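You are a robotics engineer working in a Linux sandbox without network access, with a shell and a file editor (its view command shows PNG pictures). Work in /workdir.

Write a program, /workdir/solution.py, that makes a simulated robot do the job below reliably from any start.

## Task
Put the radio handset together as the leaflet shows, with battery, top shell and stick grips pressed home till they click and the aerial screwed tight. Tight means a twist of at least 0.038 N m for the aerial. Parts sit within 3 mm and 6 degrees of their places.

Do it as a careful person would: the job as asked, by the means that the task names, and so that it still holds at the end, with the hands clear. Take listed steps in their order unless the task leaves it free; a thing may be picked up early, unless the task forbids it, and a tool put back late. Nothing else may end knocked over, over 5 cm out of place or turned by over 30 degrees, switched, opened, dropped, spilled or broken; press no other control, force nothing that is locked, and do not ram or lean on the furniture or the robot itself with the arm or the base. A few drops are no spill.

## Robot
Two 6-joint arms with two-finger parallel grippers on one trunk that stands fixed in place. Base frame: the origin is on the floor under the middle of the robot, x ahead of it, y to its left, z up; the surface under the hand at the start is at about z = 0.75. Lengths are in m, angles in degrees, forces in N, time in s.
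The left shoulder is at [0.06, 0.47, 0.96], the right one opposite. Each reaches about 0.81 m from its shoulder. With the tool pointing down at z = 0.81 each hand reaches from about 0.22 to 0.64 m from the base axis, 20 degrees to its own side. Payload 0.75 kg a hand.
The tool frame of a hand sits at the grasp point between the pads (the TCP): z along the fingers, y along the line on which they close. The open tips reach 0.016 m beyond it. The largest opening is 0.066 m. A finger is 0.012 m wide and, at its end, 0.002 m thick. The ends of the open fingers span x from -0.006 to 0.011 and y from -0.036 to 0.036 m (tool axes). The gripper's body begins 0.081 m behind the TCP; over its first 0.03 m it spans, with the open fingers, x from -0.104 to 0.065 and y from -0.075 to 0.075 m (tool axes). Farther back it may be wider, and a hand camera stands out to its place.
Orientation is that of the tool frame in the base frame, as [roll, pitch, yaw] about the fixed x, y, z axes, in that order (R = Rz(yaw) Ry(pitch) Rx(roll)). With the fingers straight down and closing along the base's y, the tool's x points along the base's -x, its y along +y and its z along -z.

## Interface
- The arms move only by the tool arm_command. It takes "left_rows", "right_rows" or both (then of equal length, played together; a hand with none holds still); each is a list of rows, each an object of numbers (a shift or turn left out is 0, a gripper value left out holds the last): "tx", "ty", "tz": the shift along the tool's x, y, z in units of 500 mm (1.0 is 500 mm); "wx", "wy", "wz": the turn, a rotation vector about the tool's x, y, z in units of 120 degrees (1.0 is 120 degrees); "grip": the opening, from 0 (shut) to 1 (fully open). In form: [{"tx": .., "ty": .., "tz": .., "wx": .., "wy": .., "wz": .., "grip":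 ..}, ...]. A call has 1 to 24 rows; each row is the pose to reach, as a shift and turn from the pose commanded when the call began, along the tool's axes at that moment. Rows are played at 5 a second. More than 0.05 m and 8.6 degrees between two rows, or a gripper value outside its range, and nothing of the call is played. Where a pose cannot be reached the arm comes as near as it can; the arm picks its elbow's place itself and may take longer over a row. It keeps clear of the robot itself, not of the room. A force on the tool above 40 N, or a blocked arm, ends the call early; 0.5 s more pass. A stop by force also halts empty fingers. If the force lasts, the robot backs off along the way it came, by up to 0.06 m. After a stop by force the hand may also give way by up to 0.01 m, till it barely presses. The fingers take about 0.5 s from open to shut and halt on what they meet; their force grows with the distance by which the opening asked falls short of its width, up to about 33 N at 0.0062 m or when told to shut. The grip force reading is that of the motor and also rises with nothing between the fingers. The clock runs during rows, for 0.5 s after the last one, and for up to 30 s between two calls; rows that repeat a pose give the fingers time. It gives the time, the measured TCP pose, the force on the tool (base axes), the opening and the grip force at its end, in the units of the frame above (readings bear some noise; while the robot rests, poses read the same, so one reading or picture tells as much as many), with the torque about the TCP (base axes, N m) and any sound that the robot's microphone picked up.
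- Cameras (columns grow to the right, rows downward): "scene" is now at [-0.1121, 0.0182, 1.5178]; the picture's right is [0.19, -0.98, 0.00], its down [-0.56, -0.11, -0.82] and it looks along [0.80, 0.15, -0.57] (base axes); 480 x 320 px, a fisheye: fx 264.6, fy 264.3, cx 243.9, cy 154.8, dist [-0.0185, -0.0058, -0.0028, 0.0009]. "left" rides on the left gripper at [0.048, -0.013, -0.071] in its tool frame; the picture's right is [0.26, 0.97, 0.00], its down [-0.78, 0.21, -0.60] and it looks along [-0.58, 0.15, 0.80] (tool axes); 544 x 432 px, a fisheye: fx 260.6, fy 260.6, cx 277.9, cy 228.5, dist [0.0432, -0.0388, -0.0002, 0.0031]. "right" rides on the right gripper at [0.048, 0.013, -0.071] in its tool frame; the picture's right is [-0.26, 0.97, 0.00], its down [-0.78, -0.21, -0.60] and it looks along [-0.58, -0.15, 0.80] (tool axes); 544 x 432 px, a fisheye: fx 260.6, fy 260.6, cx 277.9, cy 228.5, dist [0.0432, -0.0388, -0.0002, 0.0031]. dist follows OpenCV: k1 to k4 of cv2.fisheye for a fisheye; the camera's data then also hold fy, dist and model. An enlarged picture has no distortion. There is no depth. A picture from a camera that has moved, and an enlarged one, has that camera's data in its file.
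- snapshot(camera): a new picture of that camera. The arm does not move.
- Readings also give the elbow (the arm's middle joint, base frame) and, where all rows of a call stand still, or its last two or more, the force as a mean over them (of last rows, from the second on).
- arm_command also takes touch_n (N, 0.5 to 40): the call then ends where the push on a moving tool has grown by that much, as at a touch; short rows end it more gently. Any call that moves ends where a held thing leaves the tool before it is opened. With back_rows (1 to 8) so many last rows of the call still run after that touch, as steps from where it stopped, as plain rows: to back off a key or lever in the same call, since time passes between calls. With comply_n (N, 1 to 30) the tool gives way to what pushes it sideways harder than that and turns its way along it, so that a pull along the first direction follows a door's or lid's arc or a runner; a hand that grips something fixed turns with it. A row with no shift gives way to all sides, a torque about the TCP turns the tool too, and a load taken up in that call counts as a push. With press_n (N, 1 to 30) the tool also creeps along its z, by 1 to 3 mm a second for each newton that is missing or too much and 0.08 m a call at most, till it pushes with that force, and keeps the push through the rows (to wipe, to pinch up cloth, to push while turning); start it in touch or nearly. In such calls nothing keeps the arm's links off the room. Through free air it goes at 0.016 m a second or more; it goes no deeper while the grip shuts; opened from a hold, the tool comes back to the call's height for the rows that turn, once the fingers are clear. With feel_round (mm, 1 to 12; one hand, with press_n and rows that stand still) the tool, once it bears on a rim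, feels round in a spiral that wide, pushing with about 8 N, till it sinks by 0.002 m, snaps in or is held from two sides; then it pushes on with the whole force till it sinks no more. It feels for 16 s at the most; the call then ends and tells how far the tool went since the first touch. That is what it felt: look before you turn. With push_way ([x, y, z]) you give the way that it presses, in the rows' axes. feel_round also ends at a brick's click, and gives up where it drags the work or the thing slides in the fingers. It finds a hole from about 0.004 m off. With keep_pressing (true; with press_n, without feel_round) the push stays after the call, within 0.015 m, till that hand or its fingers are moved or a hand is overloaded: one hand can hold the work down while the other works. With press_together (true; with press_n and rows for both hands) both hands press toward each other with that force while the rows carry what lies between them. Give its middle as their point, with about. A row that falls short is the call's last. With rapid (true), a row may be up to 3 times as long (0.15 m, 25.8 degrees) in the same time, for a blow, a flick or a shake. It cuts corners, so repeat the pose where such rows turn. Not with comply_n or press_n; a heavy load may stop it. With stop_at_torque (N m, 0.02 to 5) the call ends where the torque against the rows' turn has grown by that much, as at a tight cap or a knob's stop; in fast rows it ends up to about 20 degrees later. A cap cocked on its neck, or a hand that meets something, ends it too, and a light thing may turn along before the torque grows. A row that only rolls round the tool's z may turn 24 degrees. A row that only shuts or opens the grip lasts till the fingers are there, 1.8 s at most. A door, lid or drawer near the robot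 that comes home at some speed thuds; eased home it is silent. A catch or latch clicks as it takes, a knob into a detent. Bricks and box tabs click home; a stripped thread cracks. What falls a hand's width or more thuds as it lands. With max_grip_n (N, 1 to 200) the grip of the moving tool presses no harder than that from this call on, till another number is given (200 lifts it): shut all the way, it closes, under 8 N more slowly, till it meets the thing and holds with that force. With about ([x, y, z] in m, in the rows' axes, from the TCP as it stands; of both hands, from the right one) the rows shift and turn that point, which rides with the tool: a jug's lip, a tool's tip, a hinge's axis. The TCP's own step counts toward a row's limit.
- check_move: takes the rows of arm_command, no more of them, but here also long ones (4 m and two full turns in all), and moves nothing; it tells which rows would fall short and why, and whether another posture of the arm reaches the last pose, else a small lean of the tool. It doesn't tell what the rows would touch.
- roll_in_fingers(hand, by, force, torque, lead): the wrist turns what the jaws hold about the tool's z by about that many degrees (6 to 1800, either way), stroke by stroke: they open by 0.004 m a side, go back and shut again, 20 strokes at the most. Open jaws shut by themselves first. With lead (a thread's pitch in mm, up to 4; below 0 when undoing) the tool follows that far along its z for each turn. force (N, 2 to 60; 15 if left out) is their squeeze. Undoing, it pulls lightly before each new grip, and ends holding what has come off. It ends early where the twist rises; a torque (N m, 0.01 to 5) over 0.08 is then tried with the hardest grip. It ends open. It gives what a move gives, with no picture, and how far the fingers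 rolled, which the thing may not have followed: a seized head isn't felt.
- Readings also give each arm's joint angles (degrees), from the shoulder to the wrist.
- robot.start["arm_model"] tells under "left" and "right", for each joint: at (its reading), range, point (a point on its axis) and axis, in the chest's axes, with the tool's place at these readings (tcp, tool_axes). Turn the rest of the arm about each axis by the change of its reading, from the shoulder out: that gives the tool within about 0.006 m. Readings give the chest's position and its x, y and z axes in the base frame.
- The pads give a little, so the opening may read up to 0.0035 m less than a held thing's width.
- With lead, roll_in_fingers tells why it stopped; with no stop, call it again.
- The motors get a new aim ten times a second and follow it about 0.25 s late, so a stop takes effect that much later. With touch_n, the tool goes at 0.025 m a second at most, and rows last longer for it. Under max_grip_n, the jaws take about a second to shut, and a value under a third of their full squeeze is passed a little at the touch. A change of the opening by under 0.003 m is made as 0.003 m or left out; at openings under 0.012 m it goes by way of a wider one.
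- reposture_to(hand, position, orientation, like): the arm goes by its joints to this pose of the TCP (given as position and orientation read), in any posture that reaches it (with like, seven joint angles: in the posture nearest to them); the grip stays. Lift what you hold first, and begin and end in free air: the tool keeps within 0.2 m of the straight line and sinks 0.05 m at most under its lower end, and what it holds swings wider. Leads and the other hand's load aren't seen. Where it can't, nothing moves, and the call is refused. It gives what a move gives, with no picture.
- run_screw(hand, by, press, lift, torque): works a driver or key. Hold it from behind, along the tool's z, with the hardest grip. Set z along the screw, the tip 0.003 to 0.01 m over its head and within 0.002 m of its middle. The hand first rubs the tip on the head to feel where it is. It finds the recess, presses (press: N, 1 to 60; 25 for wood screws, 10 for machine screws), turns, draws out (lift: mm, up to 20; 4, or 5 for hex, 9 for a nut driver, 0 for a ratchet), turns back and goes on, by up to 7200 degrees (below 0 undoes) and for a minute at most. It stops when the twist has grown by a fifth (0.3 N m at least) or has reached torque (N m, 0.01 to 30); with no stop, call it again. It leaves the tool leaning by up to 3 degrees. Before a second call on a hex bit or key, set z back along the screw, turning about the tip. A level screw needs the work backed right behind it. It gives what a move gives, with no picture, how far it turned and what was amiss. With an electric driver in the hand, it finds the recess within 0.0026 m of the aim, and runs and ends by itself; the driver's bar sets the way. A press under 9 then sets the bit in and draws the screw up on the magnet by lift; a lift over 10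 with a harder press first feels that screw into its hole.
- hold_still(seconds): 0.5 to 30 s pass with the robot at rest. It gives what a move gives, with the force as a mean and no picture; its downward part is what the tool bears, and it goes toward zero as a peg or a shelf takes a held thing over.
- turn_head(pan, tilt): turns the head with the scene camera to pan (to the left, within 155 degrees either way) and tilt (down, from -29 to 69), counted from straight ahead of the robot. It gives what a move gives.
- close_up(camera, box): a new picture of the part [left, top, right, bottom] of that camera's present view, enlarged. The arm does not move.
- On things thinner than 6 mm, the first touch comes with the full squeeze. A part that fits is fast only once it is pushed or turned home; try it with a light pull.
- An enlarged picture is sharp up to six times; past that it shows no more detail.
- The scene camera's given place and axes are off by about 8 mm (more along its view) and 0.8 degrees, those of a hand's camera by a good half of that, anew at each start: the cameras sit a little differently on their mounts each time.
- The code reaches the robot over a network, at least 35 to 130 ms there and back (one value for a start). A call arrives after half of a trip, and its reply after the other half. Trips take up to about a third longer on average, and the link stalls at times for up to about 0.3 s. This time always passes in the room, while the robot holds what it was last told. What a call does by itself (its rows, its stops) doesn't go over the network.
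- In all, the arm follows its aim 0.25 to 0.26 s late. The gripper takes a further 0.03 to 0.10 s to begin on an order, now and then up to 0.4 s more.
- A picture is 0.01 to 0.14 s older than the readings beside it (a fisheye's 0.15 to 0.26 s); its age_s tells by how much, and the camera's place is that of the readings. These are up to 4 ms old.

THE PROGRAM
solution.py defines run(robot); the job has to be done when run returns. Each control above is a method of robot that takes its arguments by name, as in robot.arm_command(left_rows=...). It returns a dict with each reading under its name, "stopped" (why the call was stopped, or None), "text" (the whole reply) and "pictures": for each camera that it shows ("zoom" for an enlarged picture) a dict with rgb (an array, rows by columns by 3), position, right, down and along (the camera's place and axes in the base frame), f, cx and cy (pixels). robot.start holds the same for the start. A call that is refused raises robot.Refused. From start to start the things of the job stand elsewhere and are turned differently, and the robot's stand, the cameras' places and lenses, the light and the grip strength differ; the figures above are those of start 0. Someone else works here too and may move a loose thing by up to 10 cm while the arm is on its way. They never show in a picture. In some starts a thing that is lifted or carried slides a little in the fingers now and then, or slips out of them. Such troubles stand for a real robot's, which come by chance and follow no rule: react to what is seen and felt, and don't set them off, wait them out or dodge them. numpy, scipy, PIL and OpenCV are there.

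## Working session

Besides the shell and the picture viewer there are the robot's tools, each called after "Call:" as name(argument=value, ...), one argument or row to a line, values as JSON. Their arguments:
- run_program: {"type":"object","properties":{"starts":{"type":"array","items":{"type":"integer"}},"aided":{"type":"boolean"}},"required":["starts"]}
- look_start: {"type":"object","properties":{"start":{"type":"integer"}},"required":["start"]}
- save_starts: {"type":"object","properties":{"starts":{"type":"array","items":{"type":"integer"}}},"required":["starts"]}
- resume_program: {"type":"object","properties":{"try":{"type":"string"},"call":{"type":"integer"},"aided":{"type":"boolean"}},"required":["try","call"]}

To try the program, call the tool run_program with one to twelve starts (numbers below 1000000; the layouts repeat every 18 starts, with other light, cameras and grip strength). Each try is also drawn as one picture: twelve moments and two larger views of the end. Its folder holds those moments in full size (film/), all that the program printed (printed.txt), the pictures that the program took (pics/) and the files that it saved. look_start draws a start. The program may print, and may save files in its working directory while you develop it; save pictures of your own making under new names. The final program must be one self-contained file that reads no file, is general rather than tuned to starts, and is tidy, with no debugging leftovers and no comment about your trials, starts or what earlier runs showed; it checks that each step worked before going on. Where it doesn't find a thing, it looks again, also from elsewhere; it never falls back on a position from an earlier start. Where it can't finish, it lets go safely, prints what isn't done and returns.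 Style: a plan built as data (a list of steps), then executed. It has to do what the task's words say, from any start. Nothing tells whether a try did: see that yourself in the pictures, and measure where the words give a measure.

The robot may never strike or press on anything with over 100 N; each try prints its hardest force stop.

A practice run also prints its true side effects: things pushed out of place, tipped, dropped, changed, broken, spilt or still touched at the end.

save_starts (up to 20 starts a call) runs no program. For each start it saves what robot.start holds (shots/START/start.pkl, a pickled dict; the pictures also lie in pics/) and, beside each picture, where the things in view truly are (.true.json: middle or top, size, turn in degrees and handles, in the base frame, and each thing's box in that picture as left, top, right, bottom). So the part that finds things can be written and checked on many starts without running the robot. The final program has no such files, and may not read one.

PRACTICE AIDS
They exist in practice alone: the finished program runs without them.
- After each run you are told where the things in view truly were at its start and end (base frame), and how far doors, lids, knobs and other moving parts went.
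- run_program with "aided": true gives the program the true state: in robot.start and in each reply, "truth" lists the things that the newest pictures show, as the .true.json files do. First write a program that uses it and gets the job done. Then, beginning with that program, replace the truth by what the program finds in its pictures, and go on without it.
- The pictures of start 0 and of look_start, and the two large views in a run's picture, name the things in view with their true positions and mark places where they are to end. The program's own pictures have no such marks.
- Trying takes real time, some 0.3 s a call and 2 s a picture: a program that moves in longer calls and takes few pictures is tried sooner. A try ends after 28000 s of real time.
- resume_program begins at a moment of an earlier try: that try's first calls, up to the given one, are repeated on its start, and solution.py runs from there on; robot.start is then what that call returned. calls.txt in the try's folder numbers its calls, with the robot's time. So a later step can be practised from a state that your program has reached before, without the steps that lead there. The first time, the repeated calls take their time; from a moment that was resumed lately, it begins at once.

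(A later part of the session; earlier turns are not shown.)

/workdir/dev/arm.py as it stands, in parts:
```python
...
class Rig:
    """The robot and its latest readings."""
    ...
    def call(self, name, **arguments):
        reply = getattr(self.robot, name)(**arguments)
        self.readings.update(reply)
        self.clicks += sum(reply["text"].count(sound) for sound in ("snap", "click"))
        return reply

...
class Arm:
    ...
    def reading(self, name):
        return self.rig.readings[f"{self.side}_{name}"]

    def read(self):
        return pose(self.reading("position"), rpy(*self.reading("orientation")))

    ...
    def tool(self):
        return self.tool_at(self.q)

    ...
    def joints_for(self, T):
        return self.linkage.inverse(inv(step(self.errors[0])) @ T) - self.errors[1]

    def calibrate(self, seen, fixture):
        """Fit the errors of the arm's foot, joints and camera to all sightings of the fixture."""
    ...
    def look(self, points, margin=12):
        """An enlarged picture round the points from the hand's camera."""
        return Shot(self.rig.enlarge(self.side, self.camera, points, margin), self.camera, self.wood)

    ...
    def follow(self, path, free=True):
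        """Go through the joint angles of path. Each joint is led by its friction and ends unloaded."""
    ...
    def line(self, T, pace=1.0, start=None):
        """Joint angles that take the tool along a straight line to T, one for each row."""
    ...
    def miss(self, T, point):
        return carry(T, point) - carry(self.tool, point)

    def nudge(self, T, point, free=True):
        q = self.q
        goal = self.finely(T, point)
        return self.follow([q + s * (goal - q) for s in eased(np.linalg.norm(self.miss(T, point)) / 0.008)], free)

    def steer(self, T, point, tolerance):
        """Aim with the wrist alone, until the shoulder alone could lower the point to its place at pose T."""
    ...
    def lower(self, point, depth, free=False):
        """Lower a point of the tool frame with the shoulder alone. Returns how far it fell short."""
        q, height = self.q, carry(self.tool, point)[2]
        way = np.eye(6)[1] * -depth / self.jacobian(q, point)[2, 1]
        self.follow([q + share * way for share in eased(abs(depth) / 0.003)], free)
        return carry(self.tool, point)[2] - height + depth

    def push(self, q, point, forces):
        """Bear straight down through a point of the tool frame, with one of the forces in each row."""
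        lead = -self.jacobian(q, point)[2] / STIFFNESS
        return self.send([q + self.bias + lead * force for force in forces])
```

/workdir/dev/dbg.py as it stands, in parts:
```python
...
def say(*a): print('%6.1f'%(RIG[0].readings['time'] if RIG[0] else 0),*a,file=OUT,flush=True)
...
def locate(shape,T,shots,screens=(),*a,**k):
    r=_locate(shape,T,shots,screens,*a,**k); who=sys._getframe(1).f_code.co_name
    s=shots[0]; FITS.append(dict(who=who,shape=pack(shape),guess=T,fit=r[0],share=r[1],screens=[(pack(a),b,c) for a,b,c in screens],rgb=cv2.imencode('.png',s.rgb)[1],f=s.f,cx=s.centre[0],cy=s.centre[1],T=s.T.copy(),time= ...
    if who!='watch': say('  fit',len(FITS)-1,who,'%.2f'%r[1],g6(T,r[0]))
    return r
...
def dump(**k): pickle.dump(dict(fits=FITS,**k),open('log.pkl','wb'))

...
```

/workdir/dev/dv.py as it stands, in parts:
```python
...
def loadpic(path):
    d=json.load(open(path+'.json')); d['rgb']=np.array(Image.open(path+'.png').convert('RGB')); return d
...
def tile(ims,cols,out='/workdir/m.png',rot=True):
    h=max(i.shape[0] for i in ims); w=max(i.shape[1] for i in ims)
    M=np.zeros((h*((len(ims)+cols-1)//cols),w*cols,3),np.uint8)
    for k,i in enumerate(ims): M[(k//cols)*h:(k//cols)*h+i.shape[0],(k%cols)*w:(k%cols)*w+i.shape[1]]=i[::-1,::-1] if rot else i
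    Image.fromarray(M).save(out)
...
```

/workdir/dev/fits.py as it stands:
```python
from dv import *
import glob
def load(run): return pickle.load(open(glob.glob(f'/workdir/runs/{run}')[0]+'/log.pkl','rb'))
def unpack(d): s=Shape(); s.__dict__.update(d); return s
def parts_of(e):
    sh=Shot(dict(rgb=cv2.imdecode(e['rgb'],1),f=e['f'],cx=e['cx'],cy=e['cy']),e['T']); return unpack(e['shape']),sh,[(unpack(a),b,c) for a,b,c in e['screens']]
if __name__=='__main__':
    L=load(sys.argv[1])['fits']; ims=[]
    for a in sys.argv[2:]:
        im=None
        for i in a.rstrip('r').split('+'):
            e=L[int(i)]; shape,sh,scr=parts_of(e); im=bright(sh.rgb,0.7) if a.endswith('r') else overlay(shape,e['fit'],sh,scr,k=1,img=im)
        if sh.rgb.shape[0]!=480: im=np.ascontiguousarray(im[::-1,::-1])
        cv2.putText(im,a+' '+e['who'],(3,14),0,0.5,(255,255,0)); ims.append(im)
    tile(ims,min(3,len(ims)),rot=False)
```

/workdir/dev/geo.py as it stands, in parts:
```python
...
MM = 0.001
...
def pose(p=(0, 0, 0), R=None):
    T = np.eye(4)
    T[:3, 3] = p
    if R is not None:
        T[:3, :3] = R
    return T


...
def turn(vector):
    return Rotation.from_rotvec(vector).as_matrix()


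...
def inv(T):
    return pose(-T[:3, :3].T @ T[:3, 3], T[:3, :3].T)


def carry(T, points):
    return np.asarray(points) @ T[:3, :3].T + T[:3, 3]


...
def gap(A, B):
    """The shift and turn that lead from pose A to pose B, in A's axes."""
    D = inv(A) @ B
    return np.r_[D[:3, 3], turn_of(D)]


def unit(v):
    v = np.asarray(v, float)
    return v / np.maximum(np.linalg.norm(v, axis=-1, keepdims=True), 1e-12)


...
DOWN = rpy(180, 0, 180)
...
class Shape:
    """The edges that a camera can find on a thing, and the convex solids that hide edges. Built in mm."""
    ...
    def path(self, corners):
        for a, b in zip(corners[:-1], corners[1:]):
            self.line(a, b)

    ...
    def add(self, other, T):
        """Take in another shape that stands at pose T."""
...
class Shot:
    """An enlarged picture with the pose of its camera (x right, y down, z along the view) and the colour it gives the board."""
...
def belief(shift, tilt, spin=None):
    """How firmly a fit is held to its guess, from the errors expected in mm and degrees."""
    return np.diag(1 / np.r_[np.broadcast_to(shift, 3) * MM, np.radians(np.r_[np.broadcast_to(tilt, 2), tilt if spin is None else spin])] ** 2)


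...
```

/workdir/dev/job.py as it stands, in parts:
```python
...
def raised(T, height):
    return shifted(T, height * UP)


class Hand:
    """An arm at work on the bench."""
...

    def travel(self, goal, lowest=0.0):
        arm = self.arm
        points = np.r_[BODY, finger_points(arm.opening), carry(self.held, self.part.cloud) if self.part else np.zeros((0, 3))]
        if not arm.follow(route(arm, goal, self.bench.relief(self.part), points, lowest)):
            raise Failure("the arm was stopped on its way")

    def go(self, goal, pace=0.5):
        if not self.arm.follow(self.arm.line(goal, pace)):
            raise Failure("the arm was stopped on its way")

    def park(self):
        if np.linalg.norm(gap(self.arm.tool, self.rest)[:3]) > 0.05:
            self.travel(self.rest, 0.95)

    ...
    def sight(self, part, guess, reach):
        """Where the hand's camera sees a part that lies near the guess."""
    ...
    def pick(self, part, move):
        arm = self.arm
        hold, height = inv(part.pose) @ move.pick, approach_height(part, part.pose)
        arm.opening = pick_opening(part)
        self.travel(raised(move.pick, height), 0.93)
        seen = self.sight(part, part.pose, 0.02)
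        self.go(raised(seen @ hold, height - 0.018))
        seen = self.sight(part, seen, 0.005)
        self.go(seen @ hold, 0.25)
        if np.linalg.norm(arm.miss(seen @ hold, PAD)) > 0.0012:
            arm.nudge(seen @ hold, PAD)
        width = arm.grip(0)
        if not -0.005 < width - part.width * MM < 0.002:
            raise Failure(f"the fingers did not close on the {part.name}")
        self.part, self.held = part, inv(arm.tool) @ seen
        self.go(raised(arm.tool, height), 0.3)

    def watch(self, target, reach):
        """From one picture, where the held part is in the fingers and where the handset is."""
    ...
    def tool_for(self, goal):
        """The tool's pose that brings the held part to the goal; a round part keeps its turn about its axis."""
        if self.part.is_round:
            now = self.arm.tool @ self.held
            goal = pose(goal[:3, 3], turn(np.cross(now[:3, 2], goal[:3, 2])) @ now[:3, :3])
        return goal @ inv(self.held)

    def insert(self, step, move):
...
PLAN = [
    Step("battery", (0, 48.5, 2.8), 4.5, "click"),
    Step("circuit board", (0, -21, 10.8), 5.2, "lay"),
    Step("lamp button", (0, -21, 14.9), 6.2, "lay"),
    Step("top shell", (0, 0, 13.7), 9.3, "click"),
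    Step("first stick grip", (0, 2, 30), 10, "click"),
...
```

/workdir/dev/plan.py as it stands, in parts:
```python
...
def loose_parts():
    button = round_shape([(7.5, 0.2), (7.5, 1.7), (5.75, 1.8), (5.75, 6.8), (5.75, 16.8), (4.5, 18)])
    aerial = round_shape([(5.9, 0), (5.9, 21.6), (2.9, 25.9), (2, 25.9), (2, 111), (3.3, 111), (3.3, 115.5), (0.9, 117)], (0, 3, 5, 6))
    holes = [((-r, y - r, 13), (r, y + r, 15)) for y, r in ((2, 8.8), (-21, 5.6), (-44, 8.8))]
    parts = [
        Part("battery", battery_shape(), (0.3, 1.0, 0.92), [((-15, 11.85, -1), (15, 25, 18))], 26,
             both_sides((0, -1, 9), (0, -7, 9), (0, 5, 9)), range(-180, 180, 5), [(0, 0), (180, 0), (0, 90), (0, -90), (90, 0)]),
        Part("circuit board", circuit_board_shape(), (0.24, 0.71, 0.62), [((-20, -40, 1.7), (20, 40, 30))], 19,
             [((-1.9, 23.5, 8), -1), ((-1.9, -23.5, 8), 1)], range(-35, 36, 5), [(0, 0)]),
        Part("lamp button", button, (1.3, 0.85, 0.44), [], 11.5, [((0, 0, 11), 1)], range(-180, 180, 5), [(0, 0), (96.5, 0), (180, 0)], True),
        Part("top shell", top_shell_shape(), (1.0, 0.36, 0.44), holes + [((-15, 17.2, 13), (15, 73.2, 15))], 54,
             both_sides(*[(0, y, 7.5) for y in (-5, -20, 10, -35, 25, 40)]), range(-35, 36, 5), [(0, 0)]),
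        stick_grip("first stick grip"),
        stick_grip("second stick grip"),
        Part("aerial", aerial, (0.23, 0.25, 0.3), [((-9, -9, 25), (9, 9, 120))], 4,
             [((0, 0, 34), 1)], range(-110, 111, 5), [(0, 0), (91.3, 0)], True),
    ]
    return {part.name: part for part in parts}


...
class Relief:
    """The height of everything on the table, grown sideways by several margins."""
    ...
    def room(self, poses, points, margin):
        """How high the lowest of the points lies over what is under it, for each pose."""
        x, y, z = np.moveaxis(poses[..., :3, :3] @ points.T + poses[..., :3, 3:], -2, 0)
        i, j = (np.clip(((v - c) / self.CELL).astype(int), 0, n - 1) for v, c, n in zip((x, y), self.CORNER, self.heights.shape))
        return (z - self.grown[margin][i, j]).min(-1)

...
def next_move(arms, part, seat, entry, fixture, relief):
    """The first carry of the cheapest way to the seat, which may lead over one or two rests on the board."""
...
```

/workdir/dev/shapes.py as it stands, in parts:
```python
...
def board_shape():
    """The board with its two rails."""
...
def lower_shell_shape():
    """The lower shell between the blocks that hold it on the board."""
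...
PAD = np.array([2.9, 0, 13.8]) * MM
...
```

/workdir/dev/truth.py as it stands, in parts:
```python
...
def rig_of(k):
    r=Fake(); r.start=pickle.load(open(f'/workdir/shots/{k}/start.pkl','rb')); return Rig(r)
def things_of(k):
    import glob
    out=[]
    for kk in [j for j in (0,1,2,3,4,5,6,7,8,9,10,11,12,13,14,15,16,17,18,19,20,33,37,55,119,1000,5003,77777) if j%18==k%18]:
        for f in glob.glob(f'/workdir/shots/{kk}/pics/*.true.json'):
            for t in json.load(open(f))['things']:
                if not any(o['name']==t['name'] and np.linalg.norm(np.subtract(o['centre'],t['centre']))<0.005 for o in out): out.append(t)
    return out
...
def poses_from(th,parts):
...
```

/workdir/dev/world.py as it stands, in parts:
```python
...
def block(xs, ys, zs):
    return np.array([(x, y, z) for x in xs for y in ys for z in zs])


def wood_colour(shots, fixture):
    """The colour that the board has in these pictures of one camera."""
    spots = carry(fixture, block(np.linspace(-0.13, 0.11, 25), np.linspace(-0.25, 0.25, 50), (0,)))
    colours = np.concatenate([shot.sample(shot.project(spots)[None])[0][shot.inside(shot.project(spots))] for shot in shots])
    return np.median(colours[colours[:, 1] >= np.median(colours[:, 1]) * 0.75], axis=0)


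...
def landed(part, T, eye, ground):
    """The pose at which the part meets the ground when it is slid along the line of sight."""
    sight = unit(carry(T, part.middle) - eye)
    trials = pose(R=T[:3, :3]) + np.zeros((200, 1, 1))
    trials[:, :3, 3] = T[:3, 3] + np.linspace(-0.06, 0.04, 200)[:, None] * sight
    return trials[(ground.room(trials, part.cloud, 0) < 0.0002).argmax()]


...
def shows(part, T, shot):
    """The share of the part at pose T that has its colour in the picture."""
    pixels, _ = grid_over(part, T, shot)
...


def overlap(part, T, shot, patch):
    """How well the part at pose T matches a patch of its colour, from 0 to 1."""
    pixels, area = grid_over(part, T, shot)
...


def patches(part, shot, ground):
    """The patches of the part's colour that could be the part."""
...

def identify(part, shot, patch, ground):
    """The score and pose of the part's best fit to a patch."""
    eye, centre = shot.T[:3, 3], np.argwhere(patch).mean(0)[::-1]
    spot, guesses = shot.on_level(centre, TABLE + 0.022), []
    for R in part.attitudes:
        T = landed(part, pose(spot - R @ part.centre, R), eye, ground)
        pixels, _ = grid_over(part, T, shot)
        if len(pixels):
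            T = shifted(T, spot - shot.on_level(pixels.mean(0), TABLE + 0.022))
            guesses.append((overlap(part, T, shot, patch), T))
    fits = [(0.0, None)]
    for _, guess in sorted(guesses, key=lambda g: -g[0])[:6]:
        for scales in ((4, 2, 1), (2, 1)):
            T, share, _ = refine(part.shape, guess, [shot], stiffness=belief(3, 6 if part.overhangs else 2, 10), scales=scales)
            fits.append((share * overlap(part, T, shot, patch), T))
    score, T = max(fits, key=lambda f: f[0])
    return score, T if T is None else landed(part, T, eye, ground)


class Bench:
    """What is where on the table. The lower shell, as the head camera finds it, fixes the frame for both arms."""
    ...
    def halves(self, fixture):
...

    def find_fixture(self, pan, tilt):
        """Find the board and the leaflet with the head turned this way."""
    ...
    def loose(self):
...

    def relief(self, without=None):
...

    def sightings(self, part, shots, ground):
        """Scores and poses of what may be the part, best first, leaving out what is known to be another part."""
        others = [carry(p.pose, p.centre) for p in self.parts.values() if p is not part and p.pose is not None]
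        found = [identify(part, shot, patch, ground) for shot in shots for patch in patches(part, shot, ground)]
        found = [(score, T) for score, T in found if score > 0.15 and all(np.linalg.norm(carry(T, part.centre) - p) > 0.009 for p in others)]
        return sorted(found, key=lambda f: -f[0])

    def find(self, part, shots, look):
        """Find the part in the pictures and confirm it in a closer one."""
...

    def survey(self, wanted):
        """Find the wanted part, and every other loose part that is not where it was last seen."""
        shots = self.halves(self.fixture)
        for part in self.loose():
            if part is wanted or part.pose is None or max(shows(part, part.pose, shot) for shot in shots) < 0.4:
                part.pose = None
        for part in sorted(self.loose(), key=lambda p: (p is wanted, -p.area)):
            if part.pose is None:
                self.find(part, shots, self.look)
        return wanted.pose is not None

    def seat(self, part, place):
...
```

```bash
cd /workdir; ls runs | tail -12; ls runs/020*; grep -v "      J" runs/020_start0/log.txt | cut -c1-170 | tail -90; python3 dev/truth.py
```

```text
015_start117
015_start122
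015_start123
016_start0
016_start2
017_start0
018_start0
019_start0
019_start2
020_start0
020_start2
021_start0
runs/020_start0:
calls.txt
film
film.png
log.pkl
log.txt
pics
printed.txt
solution.py

runs/020_start2:
calls.txt
film
film.png
log.pkl
log.txt
pics
printed.txt
solution.py
 242.8   grip 19.5 -> 19.9  0.2 N
 245.2   fit 55 run 0.71 [-1.5 -0.6  1.7 -0.6 -0.3 -0. ]
 245.2   fit 56 run 0.62 [-0.3 -0.5 -0.2  0.1  0.3  0.1]
 245.2 RESULT [-1.3 -0.1  1.9 -0.7 -0.6 -0.1]
 252.2 ===== top shell
 252.2  find top shell (array([-86.3, -27.1,   0.6]), array([ 0. , -0. , -6.7]))
 252.2 move left True 0.05098116850205289 lean 2.091309789151873e-06 1.1891690845819462e-05
 260.5   fit 57 sight 0.98 [ 0.8  0.2 -1.4  0.1 -0.4 -0.1]
 262.7   fit 58 sight 0.97 [-0.2 -0.1  0.1 -0.1  0.   0. ]
 266.9     n [-0.5  0.5 -0.8]
 268.5   grip 0.0 -> 53.4  33.2 N
 274.2   fit 59 0.92 0.71 part vs seat [-0.6  3.4 29.4 -0.   0.4  0.2] in hand [ 8.5  0.2 21.9]
 277.8   fit 61 0.92 0.80 part vs seat [ 0.1  0.1 18.9 -0.7  0.2  0.3] in hand [ 8.5  0.1 21.9]
 281.0   fit 63 0.93 0.85 part vs seat [-0.2  0.5 13.8 -0.1  0.1  0.2] in hand [ 8.5  0.1 21.9]
 286.0     lower 7.8 short -0.2
 287.8     d [-0.7  0.6 -1.8]
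 287.8   fit 65 0.88 0.75 part vs seat [ 0.5 -0.6  1.9  0.4  1.2 -0. ] in hand [ 8.5  0.1 21.9]
 290.4     push 12 True [ 0.2 -0.  -0.5] F [-7.8 10.5 10.1]
 291.6     push 16 True [ 0.4  0.1 -0.4] F [ 0.9 -1.2 15.3]
 292.8     push 20 True [ 0.1  0.3 -1. ] F [ 1.3 -0.4 16.7]
 293.9   TEXT arm_command heard: snap
 293.9     push 24 True [-0.   0.6 -2.1] F [-3.8  4.9 18.2]
 294.9   fit 67 0.86 0.74 part vs seat [ 0.2 -0.3  0.  -0.3  0.7 -0. ] in hand [ 8.4  0.2 21.8]
 297.5   grip 62.0 -> 62.3  0.0 N
 299.9   fit 69 run 0.93 [ 0.2 -0.6  0.1 -0.4  0.2 -0.1]
 299.9   fit 70 run 0.72 [-0.2 -0.3  0.1 -0.2  0.1 -0.1]
 299.9 RESULT [ 0.3 -0.3 -0.1 -0.2  0.1 -0. ]
 308.0 ===== first stick grip
 308.0  find first stick grip (array([-115.1, -173.5,    0.1]), array([-0., -0., -0.]))
 308.0 move left True 0.08041066973432243 lean 5.000031105878101 5.0000110772805675
 316.4   fit 71 sight 0.71 [ 1.7 -0.4 -0.5 -0.1 -0.1 -0. ]
 318.8   fit 72 sight 0.64 [-0.5  0.9  0.3 -0.  -0.1  0. ]
 322.9     n [-0.1 -2.3  4.4]
 324.0   grip 0.0 -> 13.5  32.7 N
 329.7   fit 73 0.81 0.73 part vs seat [ 0.5 -2.  35.7 -1.3 -0.3 30.1] in hand [ 1.   0.2 23.3]
 333.7   fit 75 0.80 0.73 part vs seat [-1.5  2.1 18.7 -0.1 -0.3 30.1] in hand [ 0.8  0.3 23.4]
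 337.2   fit 77 0.79 0.74 part vs seat [-1.   0.3 13.8  0.3  0.2 30.1] in hand [ 0.9  0.3 23.5]
 345.6     lower 8.2 short -0.5
 347.3     d [ 0.4  0.3 -2.4]
 347.3   fit 79 0.80 0.74 part vs seat [-0.2 -0.3  2.2  0.3  0.3 30.1] in hand [ 0.8  0.2 23.5]
 350.5     push 12 True [ 0.3 -0.2 -0.5] F [ 5.6 -6.8  9.2]
 351.7     push 16 True [-0.1  0.1 -0.5] F [-0.2  2.  10.4]
 352.9   TEXT arm_command heard: snap
 352.9     push 20 True [ 0.2  0.5 -1.6] F [-1.3  2.7 14.7]
 353.8   fit 81 0.83 0.77 part vs seat [ 0.1 -0.5  1.1  0.9  1.1 30.2] in hand [ 0.8  0.2 23.6]
 356.9   grip 23.0 -> 23.5  0.0 N
 359.3   fit 83 run 0.75 [-0.9 -0.6  2.2 -0.5 -0.1 -0. ]
 359.3   fit 84 run 0.78 [-0.6 -0.5 -0.1  0.  -0.2  0.1]
 359.3 RESULT [-0.2 -0.1  2.4 -0.5  0.1 -0.1]
 366.4 ===== second stick grip
 366.4  find second stick grip (array([-10.6,  -0.9,  46.9]), array([-0., -0., -0.]))
 366.4 move left True 0.007961650685358894 lean 3.91248236030638e-06 1.1891690845819462e-05
 372.8   fit 85 sight 0.76 [  9.7   3.2 -13.3  -0.   -0.   -4.9]
 375.5   fit 86 sight 0.54 [ 1.5 -0.5 -2.3 -0.  -0.  -3.7]
 379.8     n [ 0.2 -0.2  0.5]
 381.0   grip 0.0 -> 13.5  33.3 N
 387.1   fit 87 0.76 0.22 part vs seat [ 1.8 -0.6 32.8  1.6  2.6 -0.9] in hand [ 2.8  0.2 25.4]
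 391.3   fit 89 0.78 0.22 part vs seat [ 3.2 -5.4 20.8  2.7  1.4 -1. ] in hand [ 2.7  0.1 25.6]
 395.5   fit 91 0.77 0.19 part vs seat [ 3.  -1.6 23.2  1.8  4.  -1. ] in hand [ 3.   0.2 26.1]
 407.2     lower 17.5 short 15.2
 408.3     push 9 True [-0.1 -0.  -0. ] F [ 2.3 -4.7  9. ]
 408.3   fit 93 0.79 0.21 part vs seat [ 5.  -8.6 19.1  8.2  6.4 -0.8] in hand [ 3.9  0.3 26.1]
 412.9   fit 95 0.78 0.23 part vs seat [ 4.2 -8.2 15.1 10.   3.8 -0.9] in hand [ 4.5  0.3 25.8]
 424.5     lower 9.7 short 9.1
 425.7     push 9 True [-0.1  0.1  0. ] F [ 2.1 -2.7 10.9]
 425.7   fit 97 0.82 0.22 part vs seat [ 3.  -3.8 16.5 12.5  5.1 -0.5] in hand [ 4.9  0.  25.5]
 430.6   fit 99 0.79 0.19 part vs seat [ 3.4 -2.  16.6  7.1  7.4  0.9] in hand [ 6.4  0.3 25. ]
 442.0     lower 9.8 short 9.4
 443.2     push 9 True [-0.1 -0.  -0. ] F [ 4.3 -5.7 12.9]
 443.2   fit 101 0.85 0.23 part vs seat [ 4.3 -9.7 14.6 10.   9.1  1.6] in hand [ 7.4  0.6 24.5]
 448.6   fit 103 0.87 0.16 part vs seat [ 1.4 -4.7 15.3  6.1  7.9 -0.1] in hand [ 8.5  0.6 23.9]
 457.0     lower 8.7 short 8.5
 458.2     push 9 True [-0.4  0.6  0. ] F [ 1.6 -4.6 11.3]
 458.2   fit 105 0.87 0.19 part vs seat [-3.4 -6.4 15.5  8.5  7.7 -1.3] in hand [ 9.3  0.5 23.3]
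 480.7   fit 107 0.87 0.26 part vs seat [-4.7 -0.7 13.1  7.5  4.7 -2. ] in hand [10.1  0.4 22.5]
 492.0     lower 5.7 short 4.5
 493.2     push 9 True [-0.5  0.8  0. ] F [ 1.8 -1.2 13. ]
 493.2   fit 109 0.76 0.26 part vs seat [-2.9 -2.7  8.2 11.2  4.3  0.2] in hand [10.7  0.2 21.7]
 496.3     push 12 True [-0.4  0.6 -0.1] F [ 2.3  0.9 12.8]
 497.5     push 16 True [-0.6  0.6 -0.2] F [ 2.6  0.  17.6]
 498.7     push 20 True [-0.9  0.7 -0.5] F [ 3.2  0.1 20.5]
 499.9     push 24 True [-3.   2.  -2.3] F [ 3.5  2.  21.4]
 501.1     push 28 True [-3.3  2.1 -2.9] F [ 4.9  0.8 24.8]
 502.3     push 32 True [-5.8  3.6 -5.5] F [ 4.9  4.2 23.8]
 503.5     push 36 True [-7.1  4.7 -6.9] F [ 5.3  4.6 25.9]
 504.6   fit 111 0.36 0.26 part vs seat [-9.6  5.  -0.7 10.7  8.2  1.2] in hand [12.9 -1.6 25.4]
 507.8   grip 23.0 -> 23.5  0.0 N
 521.5   fit 113 run 0.48 [-3.4  2.2  9.1  1.3 -5.2  0. ]
 521.5   fit 114 run 0.30 [-6.8 -1.7 -3.  -0.4  4.8  3.1]
 521.5 RESULT [ -2.4   3.5  11.9   1.5 -10.1  -3.1]
0 [0.365, 0.1] lamp button [70, -63, 9] y-41 t0; block batter [105, 116, 9] y151 t0; top shell [-86, -27, 7] y-97 t0; stick grip [0, -307, -5] y-38 t0; stick grip [-115, -173, 9] y30 t0; radio handse [273, 402, 119] y-89 t0
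1 [0.365, 0.0] lamp button [136, 84, -8] y88 t95; block batter [-60, 210, 9] y31 t0; top shell [42, -226, 7] y-75 t0; stick grip [-120, 173, 9] y-68 t0; stick grip [-96, -134, 9] y-164 t0; radio handse [247, 369, 119] y-91 t0
2 [0.365, 0.0] lamp button [52, 19, 9] y-4 t0; block batter [73, 92, 9] y-86 t0; top shell [113, -252, 3] y93 t11; stick grip [49, -56, 9] y177 t0; stick grip [84, -55, 9] y-173 t0; radio handse [237, 387, 119] y-91 t0
3 [0.365, 0.1] lamp button [-97, -74, 9] y-175 t0; block batter [96, 61, 9] y-13 t0; top shell [48, -293, 3] y122 t7; stick grip [94, -187, 9] y36 t0; stick grip [54, -146, 9] y-112 t0; radio handse [230, 400, 119] y-90 t0
4 [0.365, 0.1] lamp button [-96, -93, 9] y44 t0; block batter [83, -46, 9] y97 t0; top shell [2, -288, 1] y169 t12; stick grip [111, 107, 9] y-39 t0; stick grip [-16, 120, 9] y-63 t0; radio handse [247, 391, 119] y-85 t0
5 [0.365, 0.1] lamp button [61, -27, 9] y-33 t0; block batter [-108, 176, 9] y45 t0; top shell [65, -172, 7] y-90 t0; stick grip [-114, -205, 9] y-35 t0; stick grip [-87, -273, -5] y111 t0; radio handse [253, 381, 119] y-92 t0
6 [0.415, 0.0] lamp button [86, 113, 9] y76 t0; block batter [-86, 98, 9] y-52 t0; top shell [40, -215, 7] y-88 t0; stick grip [-23, 194, 9] y36 t0; stick grip [-115, -204, 9] y33 t0
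7 [0.365, 0.05] lamp button [-94, -171, 9] y-163 t0; block batter [-96, 112, 9] y122 t0; top shell [34, -273, 5] y-68 t9; stick grip [84, -42, 9] y119 t0; stick grip [-99, -293, -5] y-171 t0; radio handse [248, 383, 119] y-88 t0
8 [0.365, -0.05] lamp button [81, 93, 9] y-18 t0; block batter [-99, -30, 9] y76 t0; top shell [65, -189, 7] y69 t0; stick grip [-115, 53, 9] y-144 t0; stick grip [-77, -290, -5] y-45 t0; radio handse [245, 391, 119] y-86 t0
9 [0.415, 0.05] lamp button [-117, -136, 9] y119 t0; block batter [85, 49, 9] y-132 t0; top shell [66, -274, 5] y139 t10; stick grip [-95, 72, 9] y120 t0; stick grip [-127, 12, 9] y90 t0; radio handse [242, 378, 119] y-90 t0
10 [0.365, 0.05] lamp button [-82, -91, 9] y23 t0; block batter [112, 168, 9] y-29 t0; top shell [85, -231, 7] y-23 t0; stick grip [-86, -273, -5] y30 t0; stick grip [59, -38, 9] y-149 t0; radio handse [262, 382, 119] y-90 t0
11 [0.465, 0.1] lamp button [85, -194, 9] y-139 t0; block batter [111, 206, 9] y-166 t0; top shell [-42, -318, -7] y8 t0; stick grip [-126, 179, 9] y-91 t0; stick grip [68, -63, 9] y-71 t0; radio handse [261, 400, 119] y-90 t0
12 [0.415, -0.05] lamp button [-106, 29, 9] y132 t0; block batter [-61, 191, 9] y14 t0; top shell [55, -240, 7] y-96 t0; stick grip [-110, 202, 9] y79 t0; stick grip [-21, -268, -5] y100 t0; radio handse [260, 368, 119] y-90 t0
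13 [0.365, -0.05] lamp button [-67, -234, 9] y80 t0; block batter [80, -63, 9] y40 t0; top shell [37, -262, 7] y71 t10; stick grip [134, -195, -5] y-9 t0; stick grip [-110, -107, 9] y-168 t0
14 [0.365, 0.1] lamp button [-115, -121, 9] y110 t0; block batter [142, 77, -5] y-128 t0; top shell [65, -172, 7] y-90 t0; stick grip [59, -277, -5] y79 t0; stick grip [-15, -144, 9] y99 t0; radio handse [240, 393, 119] y-89 t0
15 [0.465, -0.05] lamp button [-50, 95, 9] y18 t0; block batter [-44, 155, 9] y-117 t0; top shell [83, -279, 0] y42 t16; stick grip [-61, -74, 9] y-158 t0; stick grip [-129, 132, 9] y62 t0
16 [0.365, 0.05] lamp button [10, -106, 9] y-157 t0; block batter [101, 210, 9] y24 t0; top shell [65, -172, 7] y-90 t0; stick grip [25, -301, -5] y-169 t0; stick grip [130, -246, -5] y25 t0
17 [0.365, 0.05] lamp button [-61, -162, 9] y-52 t0; block batter [-108, -10, 9] y-95 t0; top shell [48, -193, 7] y-56 t0; stick grip [-87, -57, 9] y-177 t0; stick grip [8, -302, -5] y-137 t0; radio handse [279, 407, 119] y-90 t0
```

View /workdir/start0/pics/000_scene.png

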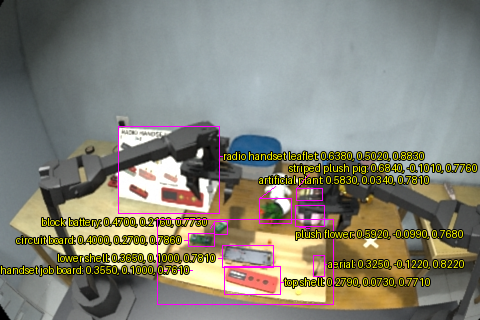

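```bash
cd /workdir; grep -v "      J" runs/020_start2/log.txt | cut -c1-150 | tail -8; ls runs/020_start2/pics | tail -8; cat dev/t20.py; cat dev/t19.py; cat > /tmp/t.py <<'E'
import sys; sys.path.insert(0,'/workdir/dev')
from truth import *
rig=rig_of(0); a=rig.arms[0]; print(a.linkage.upper,a.linkage.fore,a.linkage.hand,a.linkage.shoulder)
for S in [(.365,.1),(.365,0),(.415,0),(.365,.05),(.365,-.05),(.415,.05),(.465,.1),(.415,-.05),(.465,-.05)]:
    out=[]
    for p in (np.array([S[0],S[1]-.069,.764+.0273+.034]),np.array([S[0]-.04,S[1]-.222,.764+.034])):
      for a in rig.arms:
        away=np.cross(unit((p-a.linkage.shoulder)*(1,1,0)),UP)
        e=[]
        for lean in range(0,40):
            T=pose(p,turn(away*math.radians(lean))@DOWN)@pose(-PAD); e.append(np.degrees(a.joints_for(T)[2]-a.linkage.bend))
        e=np.array(e); out.append('%s e0=%3.0f lean30=%2d'%(a.side[0],e[0],(e>30).argmax()))
    print(S,out)
E
python3 /tmp/t.py
```

```text
 155.0   fit 31 0.78 0.75 part vs seat [ 0.  -0.   1.2  0.3  0.4 -0. ] in hand [27.7 -1.8 21.4]
 157.2   grip 27.0 -> 27.3  0.1 N
 159.6   fit 33 run 0.83 [-0.1  0.5 -0.7  0.4 -0.1  0. ]
 159.6   fit 34 run 0.74 [-0.6  0.9 -0.8  0.2  0.4  0. ]
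 159.6 RESULT [ 0.4 -0.3  0.2  0.2 -0.5 -0. ]
 169.6 ===== lamp button
 169.6  find lamp button (array([44.9, 18.8,  8.1]), array([96.5, -0. , 91.5]))
 169.6 move left False 11.773324660552795 lean 8.497300449592172 8.500000000000002
110_zoom.json
110_zoom.png
114_zoom.json
114_zoom.png
115_zoom.json
115_zoom.png
116_zoom.json
116_zoom.png
from truth import *
import glob
fs=sorted(glob.glob('/workdir/runs/018_start0/pics/*zoom.png'))[:6]
sh=[Shot(loadpic(f[:-4])) for f in fs]
parts=loose_parts(); F,leaf=poses_from(things_of(0),parts)
B=Shape().add(board_shape(),np.eye(4)).add(lower_shell_shape(),np.eye(4))
T=locate(B,F,sh[1:3],reach=0.02,stiffness=belief(12,1,3))[0]
for s in sh: s.T=F@inv(T)@s.T
ground=Relief([(board_shape(),F)],F); p=parts['top shell']; ims=[overlay(leaflet_shape(),leaf,sh[0],k=1)]
for s in sh[3:6]:
    w=wood_colour(s,F); im=s.rgb.copy(); m=tinted(s,w,p.tint); im[m]=(255,0,255); ims.append(im)
    print(w,s.sample(s.project(carry(p.pose,[[[0.015,-0.055,0.0136]]])))/w,[identify(p,s,m,ground)[0] for m in patches(p,s,w,ground)])
tile(ims[:3],3,rot=False)
from truth import *
from world import *
import time
R=pickle.load(open('scene.pkl','rb')); ims=[]
for k in (101,103,104,105,106):
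    parts=loose_parts(); F,leaf=poses_from(things_of(k),parts)
    ground=Relief([(board_shape(),F),(stands_shape(),F)],F)
    for s in R[k][1:]:
        im=s.rgb//2
        for p,c in zip(parts.values(),[(0,255,0),(0,160,80),(255,128,0),(255,0,0),(255,255,0),(255,255,0),(0,0,255)]): im[tinted(s,wood_colour(s,F),p.tint)]=c
        ims.append(im[:340])
    for n,p in parts.items():
        if n.startswith('second'): continue
        t=time.time(); out=[]
        for s in R[k][1:]:
            out+=[identify(p,s,m,ground) for m in patches(p,s,wood_colour(s,F),ground)]
        out=sorted([o for o in out if o[0]>0],key=lambda o:-o[0])
        def d(T):
            g=min([gap(o.pose,T) for o in parts.values() if o.tint==p.tint],key=lambda g:np.linalg.norm(g[:3]))*([1e3]*3+[57.3]*3)
            return np.round(g).astype(int).tolist() if np.linalg.norm(g[:3])<30 else 'far'
        print(k,n[:8],'%.1fs'%(time.time()-t),' | '.join('%.2f %s'%(s,d(T)) for s,T in out[:4]))
tile(ims[:6],3,rot=False)
0.30581610487350075 0.29999808332721056 0.19974668958458364 [0.0602 0.47   0.9601]
(0.365, 0.1) ['l e0= 53 lean30= 0', 'r e0= 23 lean30= 3', 'l e0=  0 lean30=18', 'r e0= 86 lean30= 0']
(0.365, 0) ['l e0=  0 lean30=11', 'r e0= 65 lean30= 0', 'l e0=  0 lean30= 0', 'r e0=105 lean30= 0']
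(0.415, 0) ['l e0=  0 lean30=18', 'r e0= 53 lean30= 0', 'l e0=  0 lean30= 0', 'r e0= 96 lean30= 0']
(0.365, 0.05) ['l e0= 31 lean30= 0', 'r e0= 49 lean30= 0', 'l e0=  0 lean30=32', 'r e0= 96 lean30= 0']
(0.365, -0.05) ['l e0=  0 lean30=23', 'r e0= 77 lean30= 0', 'l e0=  0 lean30= 0', 'r e0=112 lean30= 0']
(0.415, 0.05) ['l e0=  0 lean30= 7', 'r e0= 33 lean30= 0', 'l e0=  0 lean30=38', 'r e0= 87 lean30= 0']
(0.465, 0.1) ['l e0=  8 lean30= 6', 'r e0=  0 lean30=18', 'l e0=  0 lean30=32', 'r e0= 66 lean30= 0']
(0.415, -0.05) ['l e0=  0 lean30=30', 'r e0= 66 lean30= 0', 'l e0=  0 lean30= 0', 'r e0=103 lean30= 0']
(0.465, -0.05) ['l e0=  0 lean30=39', 'r e0= 52 lean30= 0', 'l e0=  0 lean30= 0', 'r e0= 92 lean30= 0']
```

```bash
cd /workdir/dev; cat > /tmp/t.py <<'E'
import sys; sys.path.insert(0,'/workdir/dev')
from truth import *
import glob
fs=sorted(glob.glob('/workdir/runs/020_start2/pics/*zoom.png'))
sh=[Shot(loadpic(f[:-4])) for f in fs[-3:]]
tile([s.rgb for s in sh],3,rot=False)
E
python3 /tmp/t.py
```

```text
(no output)
```

View /workdir/m.png

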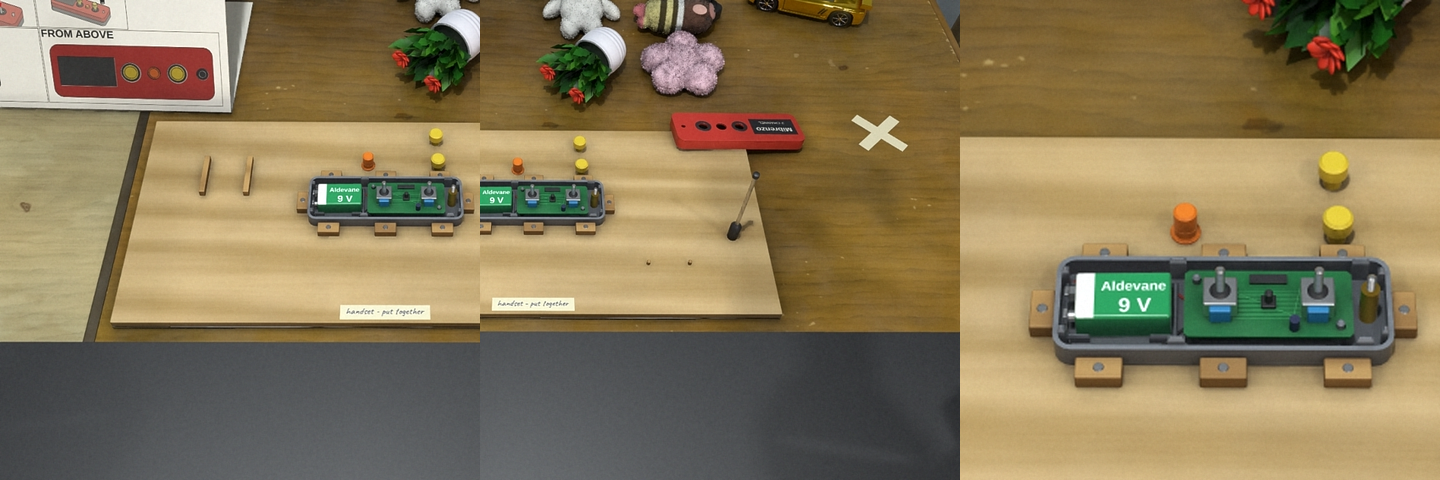

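```bash
cd /workdir/dev; python3 - <<'E'
import re
w=open('world.py').read()
w=w.replace('''    return trials[(ground.room(trials, part.cloud, 0) < 0.0002).argmax()]
''','''    in_view = np.cumprod(ground.room(trials, part.centre[None], 0) > 0)
    return trials[np.argmax(np.arange(200) * in_view * (ground.room(trials, part.cloud, 0) > 0))]
''')
w=w.replace('''        others = [carry(p.pose, p.centre) for p in self.parts.values() if p is not part and p.pose is not None]
        found = [identify(part, shot, patch, ground) for shot in shots for patch in patches(part, shot, ground)]
        found = [(score, T) for score, T in found if score > 0.15 and all(np.linalg.norm(carry(T, part.centre) - p) > 0.009 for p in others)]
        return sorted(found, key=lambda f: -f[0])
''','''        others = np.array([carry(p.pose, p.centre) for p in self.parts.values() if p is not part and p.pose is not None
                           and (p not in self.seated or unit(p.tint) @ unit(part.tint) > 0.97)]).reshape(-1, 3)
        found = []
        for shot in shots:
            eye = shot.T[:3, 3]
            for score, T in (identify(part, shot, patch, ground) for patch in patches(part, shot, ground)):
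                if score > 0.15 and (np.linalg.norm(np.cross(others - eye, unit(carry(T, part.centre) - eye)), axis=1) > 0.009).all():
                    found.append((score, T))
        return sorted(found, key=lambda f: -f[0])
''')
open('world.py','w').write(w)
p=open('plan.py').read()
p=p.replace("[((0, 0, 34), 1)], range(-110, 111, 5)","[((0, 2.9, 34), 1)], range(-110, 111, 5)")
open('plan.py','w').write(p)
E
cat > /tmp/t.py <<'E'
import sys; sys.path.insert(0,'/workdir/dev')
from truth import *
import glob
fs=sorted(glob.glob('/workdir/runs/020_start2/pics/*zoom.png'))
sh=[Shot(loadpic(f[:-4])) for f in fs[-3:]]
parts=loose_parts(); F,leaf=poses_from(things_of(2),parts)
B=Shape().add(board_shape(),np.eye(4)).add(lower_shell_shape(),np.eye(4))
T=locate(B,F,sh[:2],reach=0.02,stiffness=belief(12,1,3))[0]
for s in sh: s.T=F@inv(T)@s.T
w=wood_colour(sh[:2],F)
ground=Relief([(board_shape(),F),(lower_shell_shape(),F)],F)
for n in ('lamp button','first stick grip'):
  p=parts[n]; allatt=p.attitudes
  for s in sh:
    s.wood=w
    for m in patches(p,s,ground):
        out=[]
        for att in (allatt[:1],allatt[1:-1],allatt[-1:]):
            p.attitudes=att; sc,T=identify(p,s,m,ground); out.append('%.2f %s'%(sc,((inv(F)@T)[:3,3]*1e3).round() if T is not None else None))
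        print(n,out)
E
python3 /tmp/t.py
```

```text
lamp button ['0.05 [222. -18. -14.]', '0.10 [216. -22.  -6.]', '0.12 [209. -19.   4.]']
lamp button ['0.07 [182. -57. -14.]', '0.14 [181. -63.  -6.]', '0.12 [168. -56.   4.]']
lamp button ['0.54 [52. 19. -0.]', '0.53 [45. 19.  8.]', '0.29 [48. 19. 18.]']
lamp button ['0.07 [224. -20. -14.]', '0.14 [231. -15.  -6.]', '0.12 [217. -16.   4.]']
lamp button ['0.11 [169. -55. -14.]', '0.17 [163. -58.  -6.]', '0.15 [168. -56.   4.]']
lamp button ['0.05 [ 108. -176.    0.]', '0.12 [ 105. -178.    8.]', '0.09 [ 104. -173.   18.]']
lamp button ['0.52 [52. 19.  0.]', '0.52 [45. 19.  8.]', '0.30 [49. 19. 18.]']
lamp button ['0.63 [52. 19.  0.]', '0.63 [44. 19.  9.]', '0.28 [48. 17. 18.]']
first stick grip ['0.49 [ 84. -55.   0.]', '0.42 [ 96. -56.   8.]', '0.39 [ 86. -56.  18.]']
first stick grip ['0.45 [ 49. -56.   0.]', '0.38 [ 61. -57.   7.]', '0.36 [ 51. -57.  18.]']
first stick grip ['0.45 [ 84. -55.   0.]', '0.41 [ 96. -56.   8.]', '0.37 [ 86. -56.  18.]']
first stick grip ['0.46 [ 49. -56.   0.]', '0.41 [ 61. -57.   8.]', '0.37 [ 51. -57.  18.]']
first stick grip ['0.63 [ 84. -55.   0.]', '0.47 [ 76. -55.   8.]', '0.39 [ 90. -56.  18.]']
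first stick grip ['0.61 [ 49. -56.   0.]', '0.40 [ 40. -56.   8.]', '0.40 [ 55. -57.  18.]']
```

```bash
cd /workdir/dev; python3 - <<'E'
w=open('world.py').read()
w=w.replace('''def identify(part, shot, patch, ground):
    """The score and pose of the part's best fit to a patch."""
''','''def identify(part, shot, patch, ground):
    """The score and pose of the part's best fit to a patch. In doubt, the part stands upright."""
''')
w=w.replace('''fits.append((share * overlap(part, T, shot, patch), T))''','''fits.append((share * overlap(part, T, shot, patch) * (1.0 if T[2, 2] > 0.9 else 0.87), T))''')
w=w.replace('''    def survey(self, wanted):
        """Find the wanted part, and every other loose part that is not where it was last seen."""
        shots = self.halves(self.fixture)
        for part in self.loose():
            if part is wanted or part.pose is None or max(shows(part, part.pose, shot) for shot in shots) < 0.4:
                part.pose = None
        for part in sorted(self.loose(), key=lambda p: (p is wanted, -p.area)):
            if part.pose is None:
                self.find(part, shots, self.look)
        return wanted.pose is not None
''','''    def survey(self):
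        """Find every loose part that is not where it was last seen."""
        shots = self.halves(self.fixture)
        for part in self.loose():
            if part.pose is not None and max(shows(part, part.pose, shot) for shot in shots) < 0.4:
                part.pose = None
        for part in self.loose():
            if part.pose is None:
                self.find(part, shots, self.look)
''')
open('world.py','w').write(w)
j=open('job.py').read()
j=j.replace('''    def travel(self, goal, lowest=0.0):''','''    def travel(self, goal, lowest=0.0, learn=True):''').replace('''points, lowest)):
            raise''','''points, lowest), learn):
            raise''').replace("self.travel(self.rest, 0.95)","self.travel(self.rest, 0.95, learn=False)")
j=j.replace('''        self.go(seen @ hold, 0.25)
        if np.linalg.norm(arm.miss(seen @ hold, PAD)) > 0.0012:
            arm.nudge(seen @ hold, PAD)
''','''        if height > 0.06:
            self.go(raised(seen @ hold, 0.015), 0.3)
            seen = self.sight(part, seen, 0.005)
        self.go(seen @ hold, 0.25)
        for _ in range(3):
            if np.linalg.norm(arm.miss(seen @ hold, PAD)) > 0.0012:
                arm.nudge(seen @ hold, PAD)
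''')
open('job.py','w').write(j)
E
cat > x4.py <<'E'
def tr(rig,tag):
    r=rig.call('snapshot',camera='scene'); t=[o for o in r.get('truth',{}).get('things',r.get('truth',[])) if o['name'] in('aerial','lower shell')] if isinstance(r.get('truth'),dict) else [o for o in r.get('truth',[]) if o['name'] in('aerial','lower shell')]
    say(tag,[{k:v for k,v in o.items() if k not in('box','size','name')} for o in t])
def run(robot):
    rig=Rig(robot); RIG[0]=rig; bench=Bench(rig); hands={a:Hand(a,bench) for a in rig.arms}
    try:
        for h in hands.values(): h.arm.follow(h.arm.line(h.rest),False)
        assert bench.find_fixture(0,52); bench.survey()
        st=PLAN[6]; part=bench.parts[st.part]; seat=pose(np.array(st.seat)*MM)
        move=next_move(rig.arms,part,bench.fixture@seat,st.entry*MM,bench.fixture,bench.relief(part))
        h=hands[move.arm]; a=h.arm; say('move',a.side,move.last,move.cost,'lean',np.degrees(np.arccos(-move.pick[2,2])),np.degrees(np.arccos(-move.place[2,2])))
        h.calibrate(); tr(rig,'start')
        h.pick(part,move); entry=st.entry*MM
        h.fixture=bench.fixture
        h.travel(raised(move.place,entry+0.02))
        for hh,reach in((0.008,0.012),(0.004,0.004)):
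            h.fixture=h.watch(h.fixture@seat,reach); h.go(raised(h.tool_for(h.fixture@seat),entry+hh),0.3)
        for _ in range(4):
            h.fixture=h.watch(h.fixture@seat,0.003)
            goal,point=h.tool_for(h.fixture@seat),h.held[:3,3]
            a.steer(raised(goal,entry-0.0005),point,0.0004)
            a.lower(point,-a.miss(raised(goal,entry-0.003),point)[2])
            h.fixture=h.watch(h.fixture@seat,0.003); tr(rig,'lowered')
            a.push(a.q,point,[4,6,6]); h.fixture=h.watch(h.fixture@seat,0.003); tr(rig,'pushed')
            off=gap(h.fixture@seat,a.tool@h.held)
            if np.linalg.norm(off[:2])<0.001: break
            h.go(raised(goal,entry+0.004),0.3)
        for k in range(8):
            r=rig.call('roll_in_fingers',hand=a.side,by=180,lead=0.7,torque=0.05,force=25); a.aim=a.read()
            say('ROLL',[l for l in r['text'].split('\n') if not l.startswith(('left','right','chest','head','time'))],a.reading('position'),a.reading('width')); tr(rig,'rolled')
            a.look(carry(h.fixture@seat,block((-0.02,0.02),(-0.02,0.02),(0,0.03))),10)
    except Failure as e: say('FAIL',e); print('FAIL',e)
    except Exception:
        import traceback; say(traceback.format_exc()[-900:]); print('CRASH')
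    finally: dump()
E
python3 build.py geo.py shapes.py arm.py plan.py world.py job.py dbg.py x4.py; python3 -c "import ast;ast.parse(open('/workdir/solution.py').read())"; cat /workdir/shots/0/pics/*scene*.true.json | head -c 900
```

```text
{"time_s": 0.0, "things": [{"name": "circuit board", "centre": [0.4, 0.27, 0.786], "size": [0.08, 0.038, 0.029], "yaw": -90.0, "tilt": 0, "foot_top_z": [0.772, 0.801], "box": [188, 233, 214, 246]}, {"name": "lamp button", "centre": [0.435, 0.037, 0.773], "size": [0.015, 0.015, 0.018], "yaw": -41.0, "tilt": 0, "foot_top_z": [0.764, 0.782]}, {"name": "block battery", "centre": [0.47, 0.216, 0.773], "size": [0.048, 0.026, 0.017], "yaw": 151.0, "tilt": 0, "foot_top_z": [0.764, 0.781], "box": [214, 221, 227, 234]}, {"name": "top shell", "centre": [0.279, 0.073, 0.771], "size": [0.16, 0.054, 0.014], "yaw": -97.0, "tilt": 0, "foot_top_z": [0.764, 0.778], "box": [224, 266, 280, 294]}, {"name": "stick grip", "centre": [0.365, -0.207, 0.759], "size": [0.015, 0.015, 0.018], "yaw": -38.0, "tilt": 0, "foot_top_z": [0.75, 0.768]}, {"name": "stick grip", "centre": [0.25, -0.073, 0.773], "size": [0.015,
```

Call:
run_program(
  starts=[1],
  aided=true,
)

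```text
start 1: the program ran to its end; ended at 11 s after 7 calls; force stops 0; side effects: none; picture: runs/022_start1/film.png
truly, at the start (base frame, m): circuit board middle [0.4, 0.17, 0.786], turned -90.0 degrees; lamp button middle [0.501, 0.084, 0.756], turned 88.0 degrees; block battery middle [0.305, 0.21, 0.773], turned 31.0 degrees; top shell middle [0.407, -0.226, 0.771], turned -75.0 degrees; stick grip middle [0.245, 0.173, 0.773], turned -68.0 degrees; stick grip middle [0.269, -0.134, 0.773], turned -164.0 degrees; aerial middle [0.325, -0.222, 0.822], turned -90.0 degrees; lower shell middle [0.365, 0.0, 0.781], turned -90.0 degrees; handset job board middle [0.355, 0.0, 0.761], turned -90.0 degrees; radio handset leaflet middle [0.612, 0.369, 0.883], turned -91.0 degrees; artificial plant middle [0.583, -0.066, 0.781], turned -129.0 degrees; plush flower middle [0.592, -0.199, 0.768]; striped plush pig middle [0.684, -0.201, 0.776]; plush puppy middle [0.74, -0.069, 0.768]
truly, at the end (base frame, m): circuit board middle [0.4, 0.17, 0.786], turned -90.0 degrees; lamp button middle [0.501, 0.084, 0.756], turned 88.0 degrees; block battery middle [0.305, 0.21, 0.773], turned 31.0 degrees; top shell middle [0.407, -0.226, 0.771], turned -75.0 degrees; stick grip middle [0.245, 0.173, 0.773], turned -68.0 degrees; stick grip middle [0.269, -0.134, 0.773], turned -164.0 degrees; aerial middle [0.325, -0.222, 0.822], turned -90.0 degrees
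CRASH
```

```bash
cd /workdir; tail -12 runs/022_start1/log.txt
```

```text
   3.2       J l plan [ 536.9 -640.9  542.7   -0.9   78.7  535.1] err [  3.2 -11.8   9.4  -9.7  -5.2   2.8] b [0. 0. 0. 0. 0. 0.] f [ 5.2 13.1  8.4  3.5  2.3  4.7] 0
   8.0       J r plan [-1056.3 -1072.6   915.3     0.3   133.6 -1049.2] err [-29.7  -8.8   9.2  25.2  -3.6 -32.3] b [0. 0. 0. 0. 0. 0.] f [ 5.2 13.1  8.4  3.5  2.3  4.7] 0
   9.2   fit 0 find_fixture 0.77 [-6.9 -0.  14.7  0.1 -0.6  0.2]
   9.2   fit 1 find_fixture 0.45 [ -6.9 -15.3   8.7  -0.2   0.6   0. ]
   9.2 Traceback (most recent call last):
  File "solution.py", line 1429, in run
    assert bench.find_fixture(0,52); bench.survey()
           ~~~~~~~~~~~~~~~~~~^^^^^^
AssertionError
```

```bash
cd /workdir/dev; python3 fits.py 022_start1 0 1
```

```text
(no output)
```

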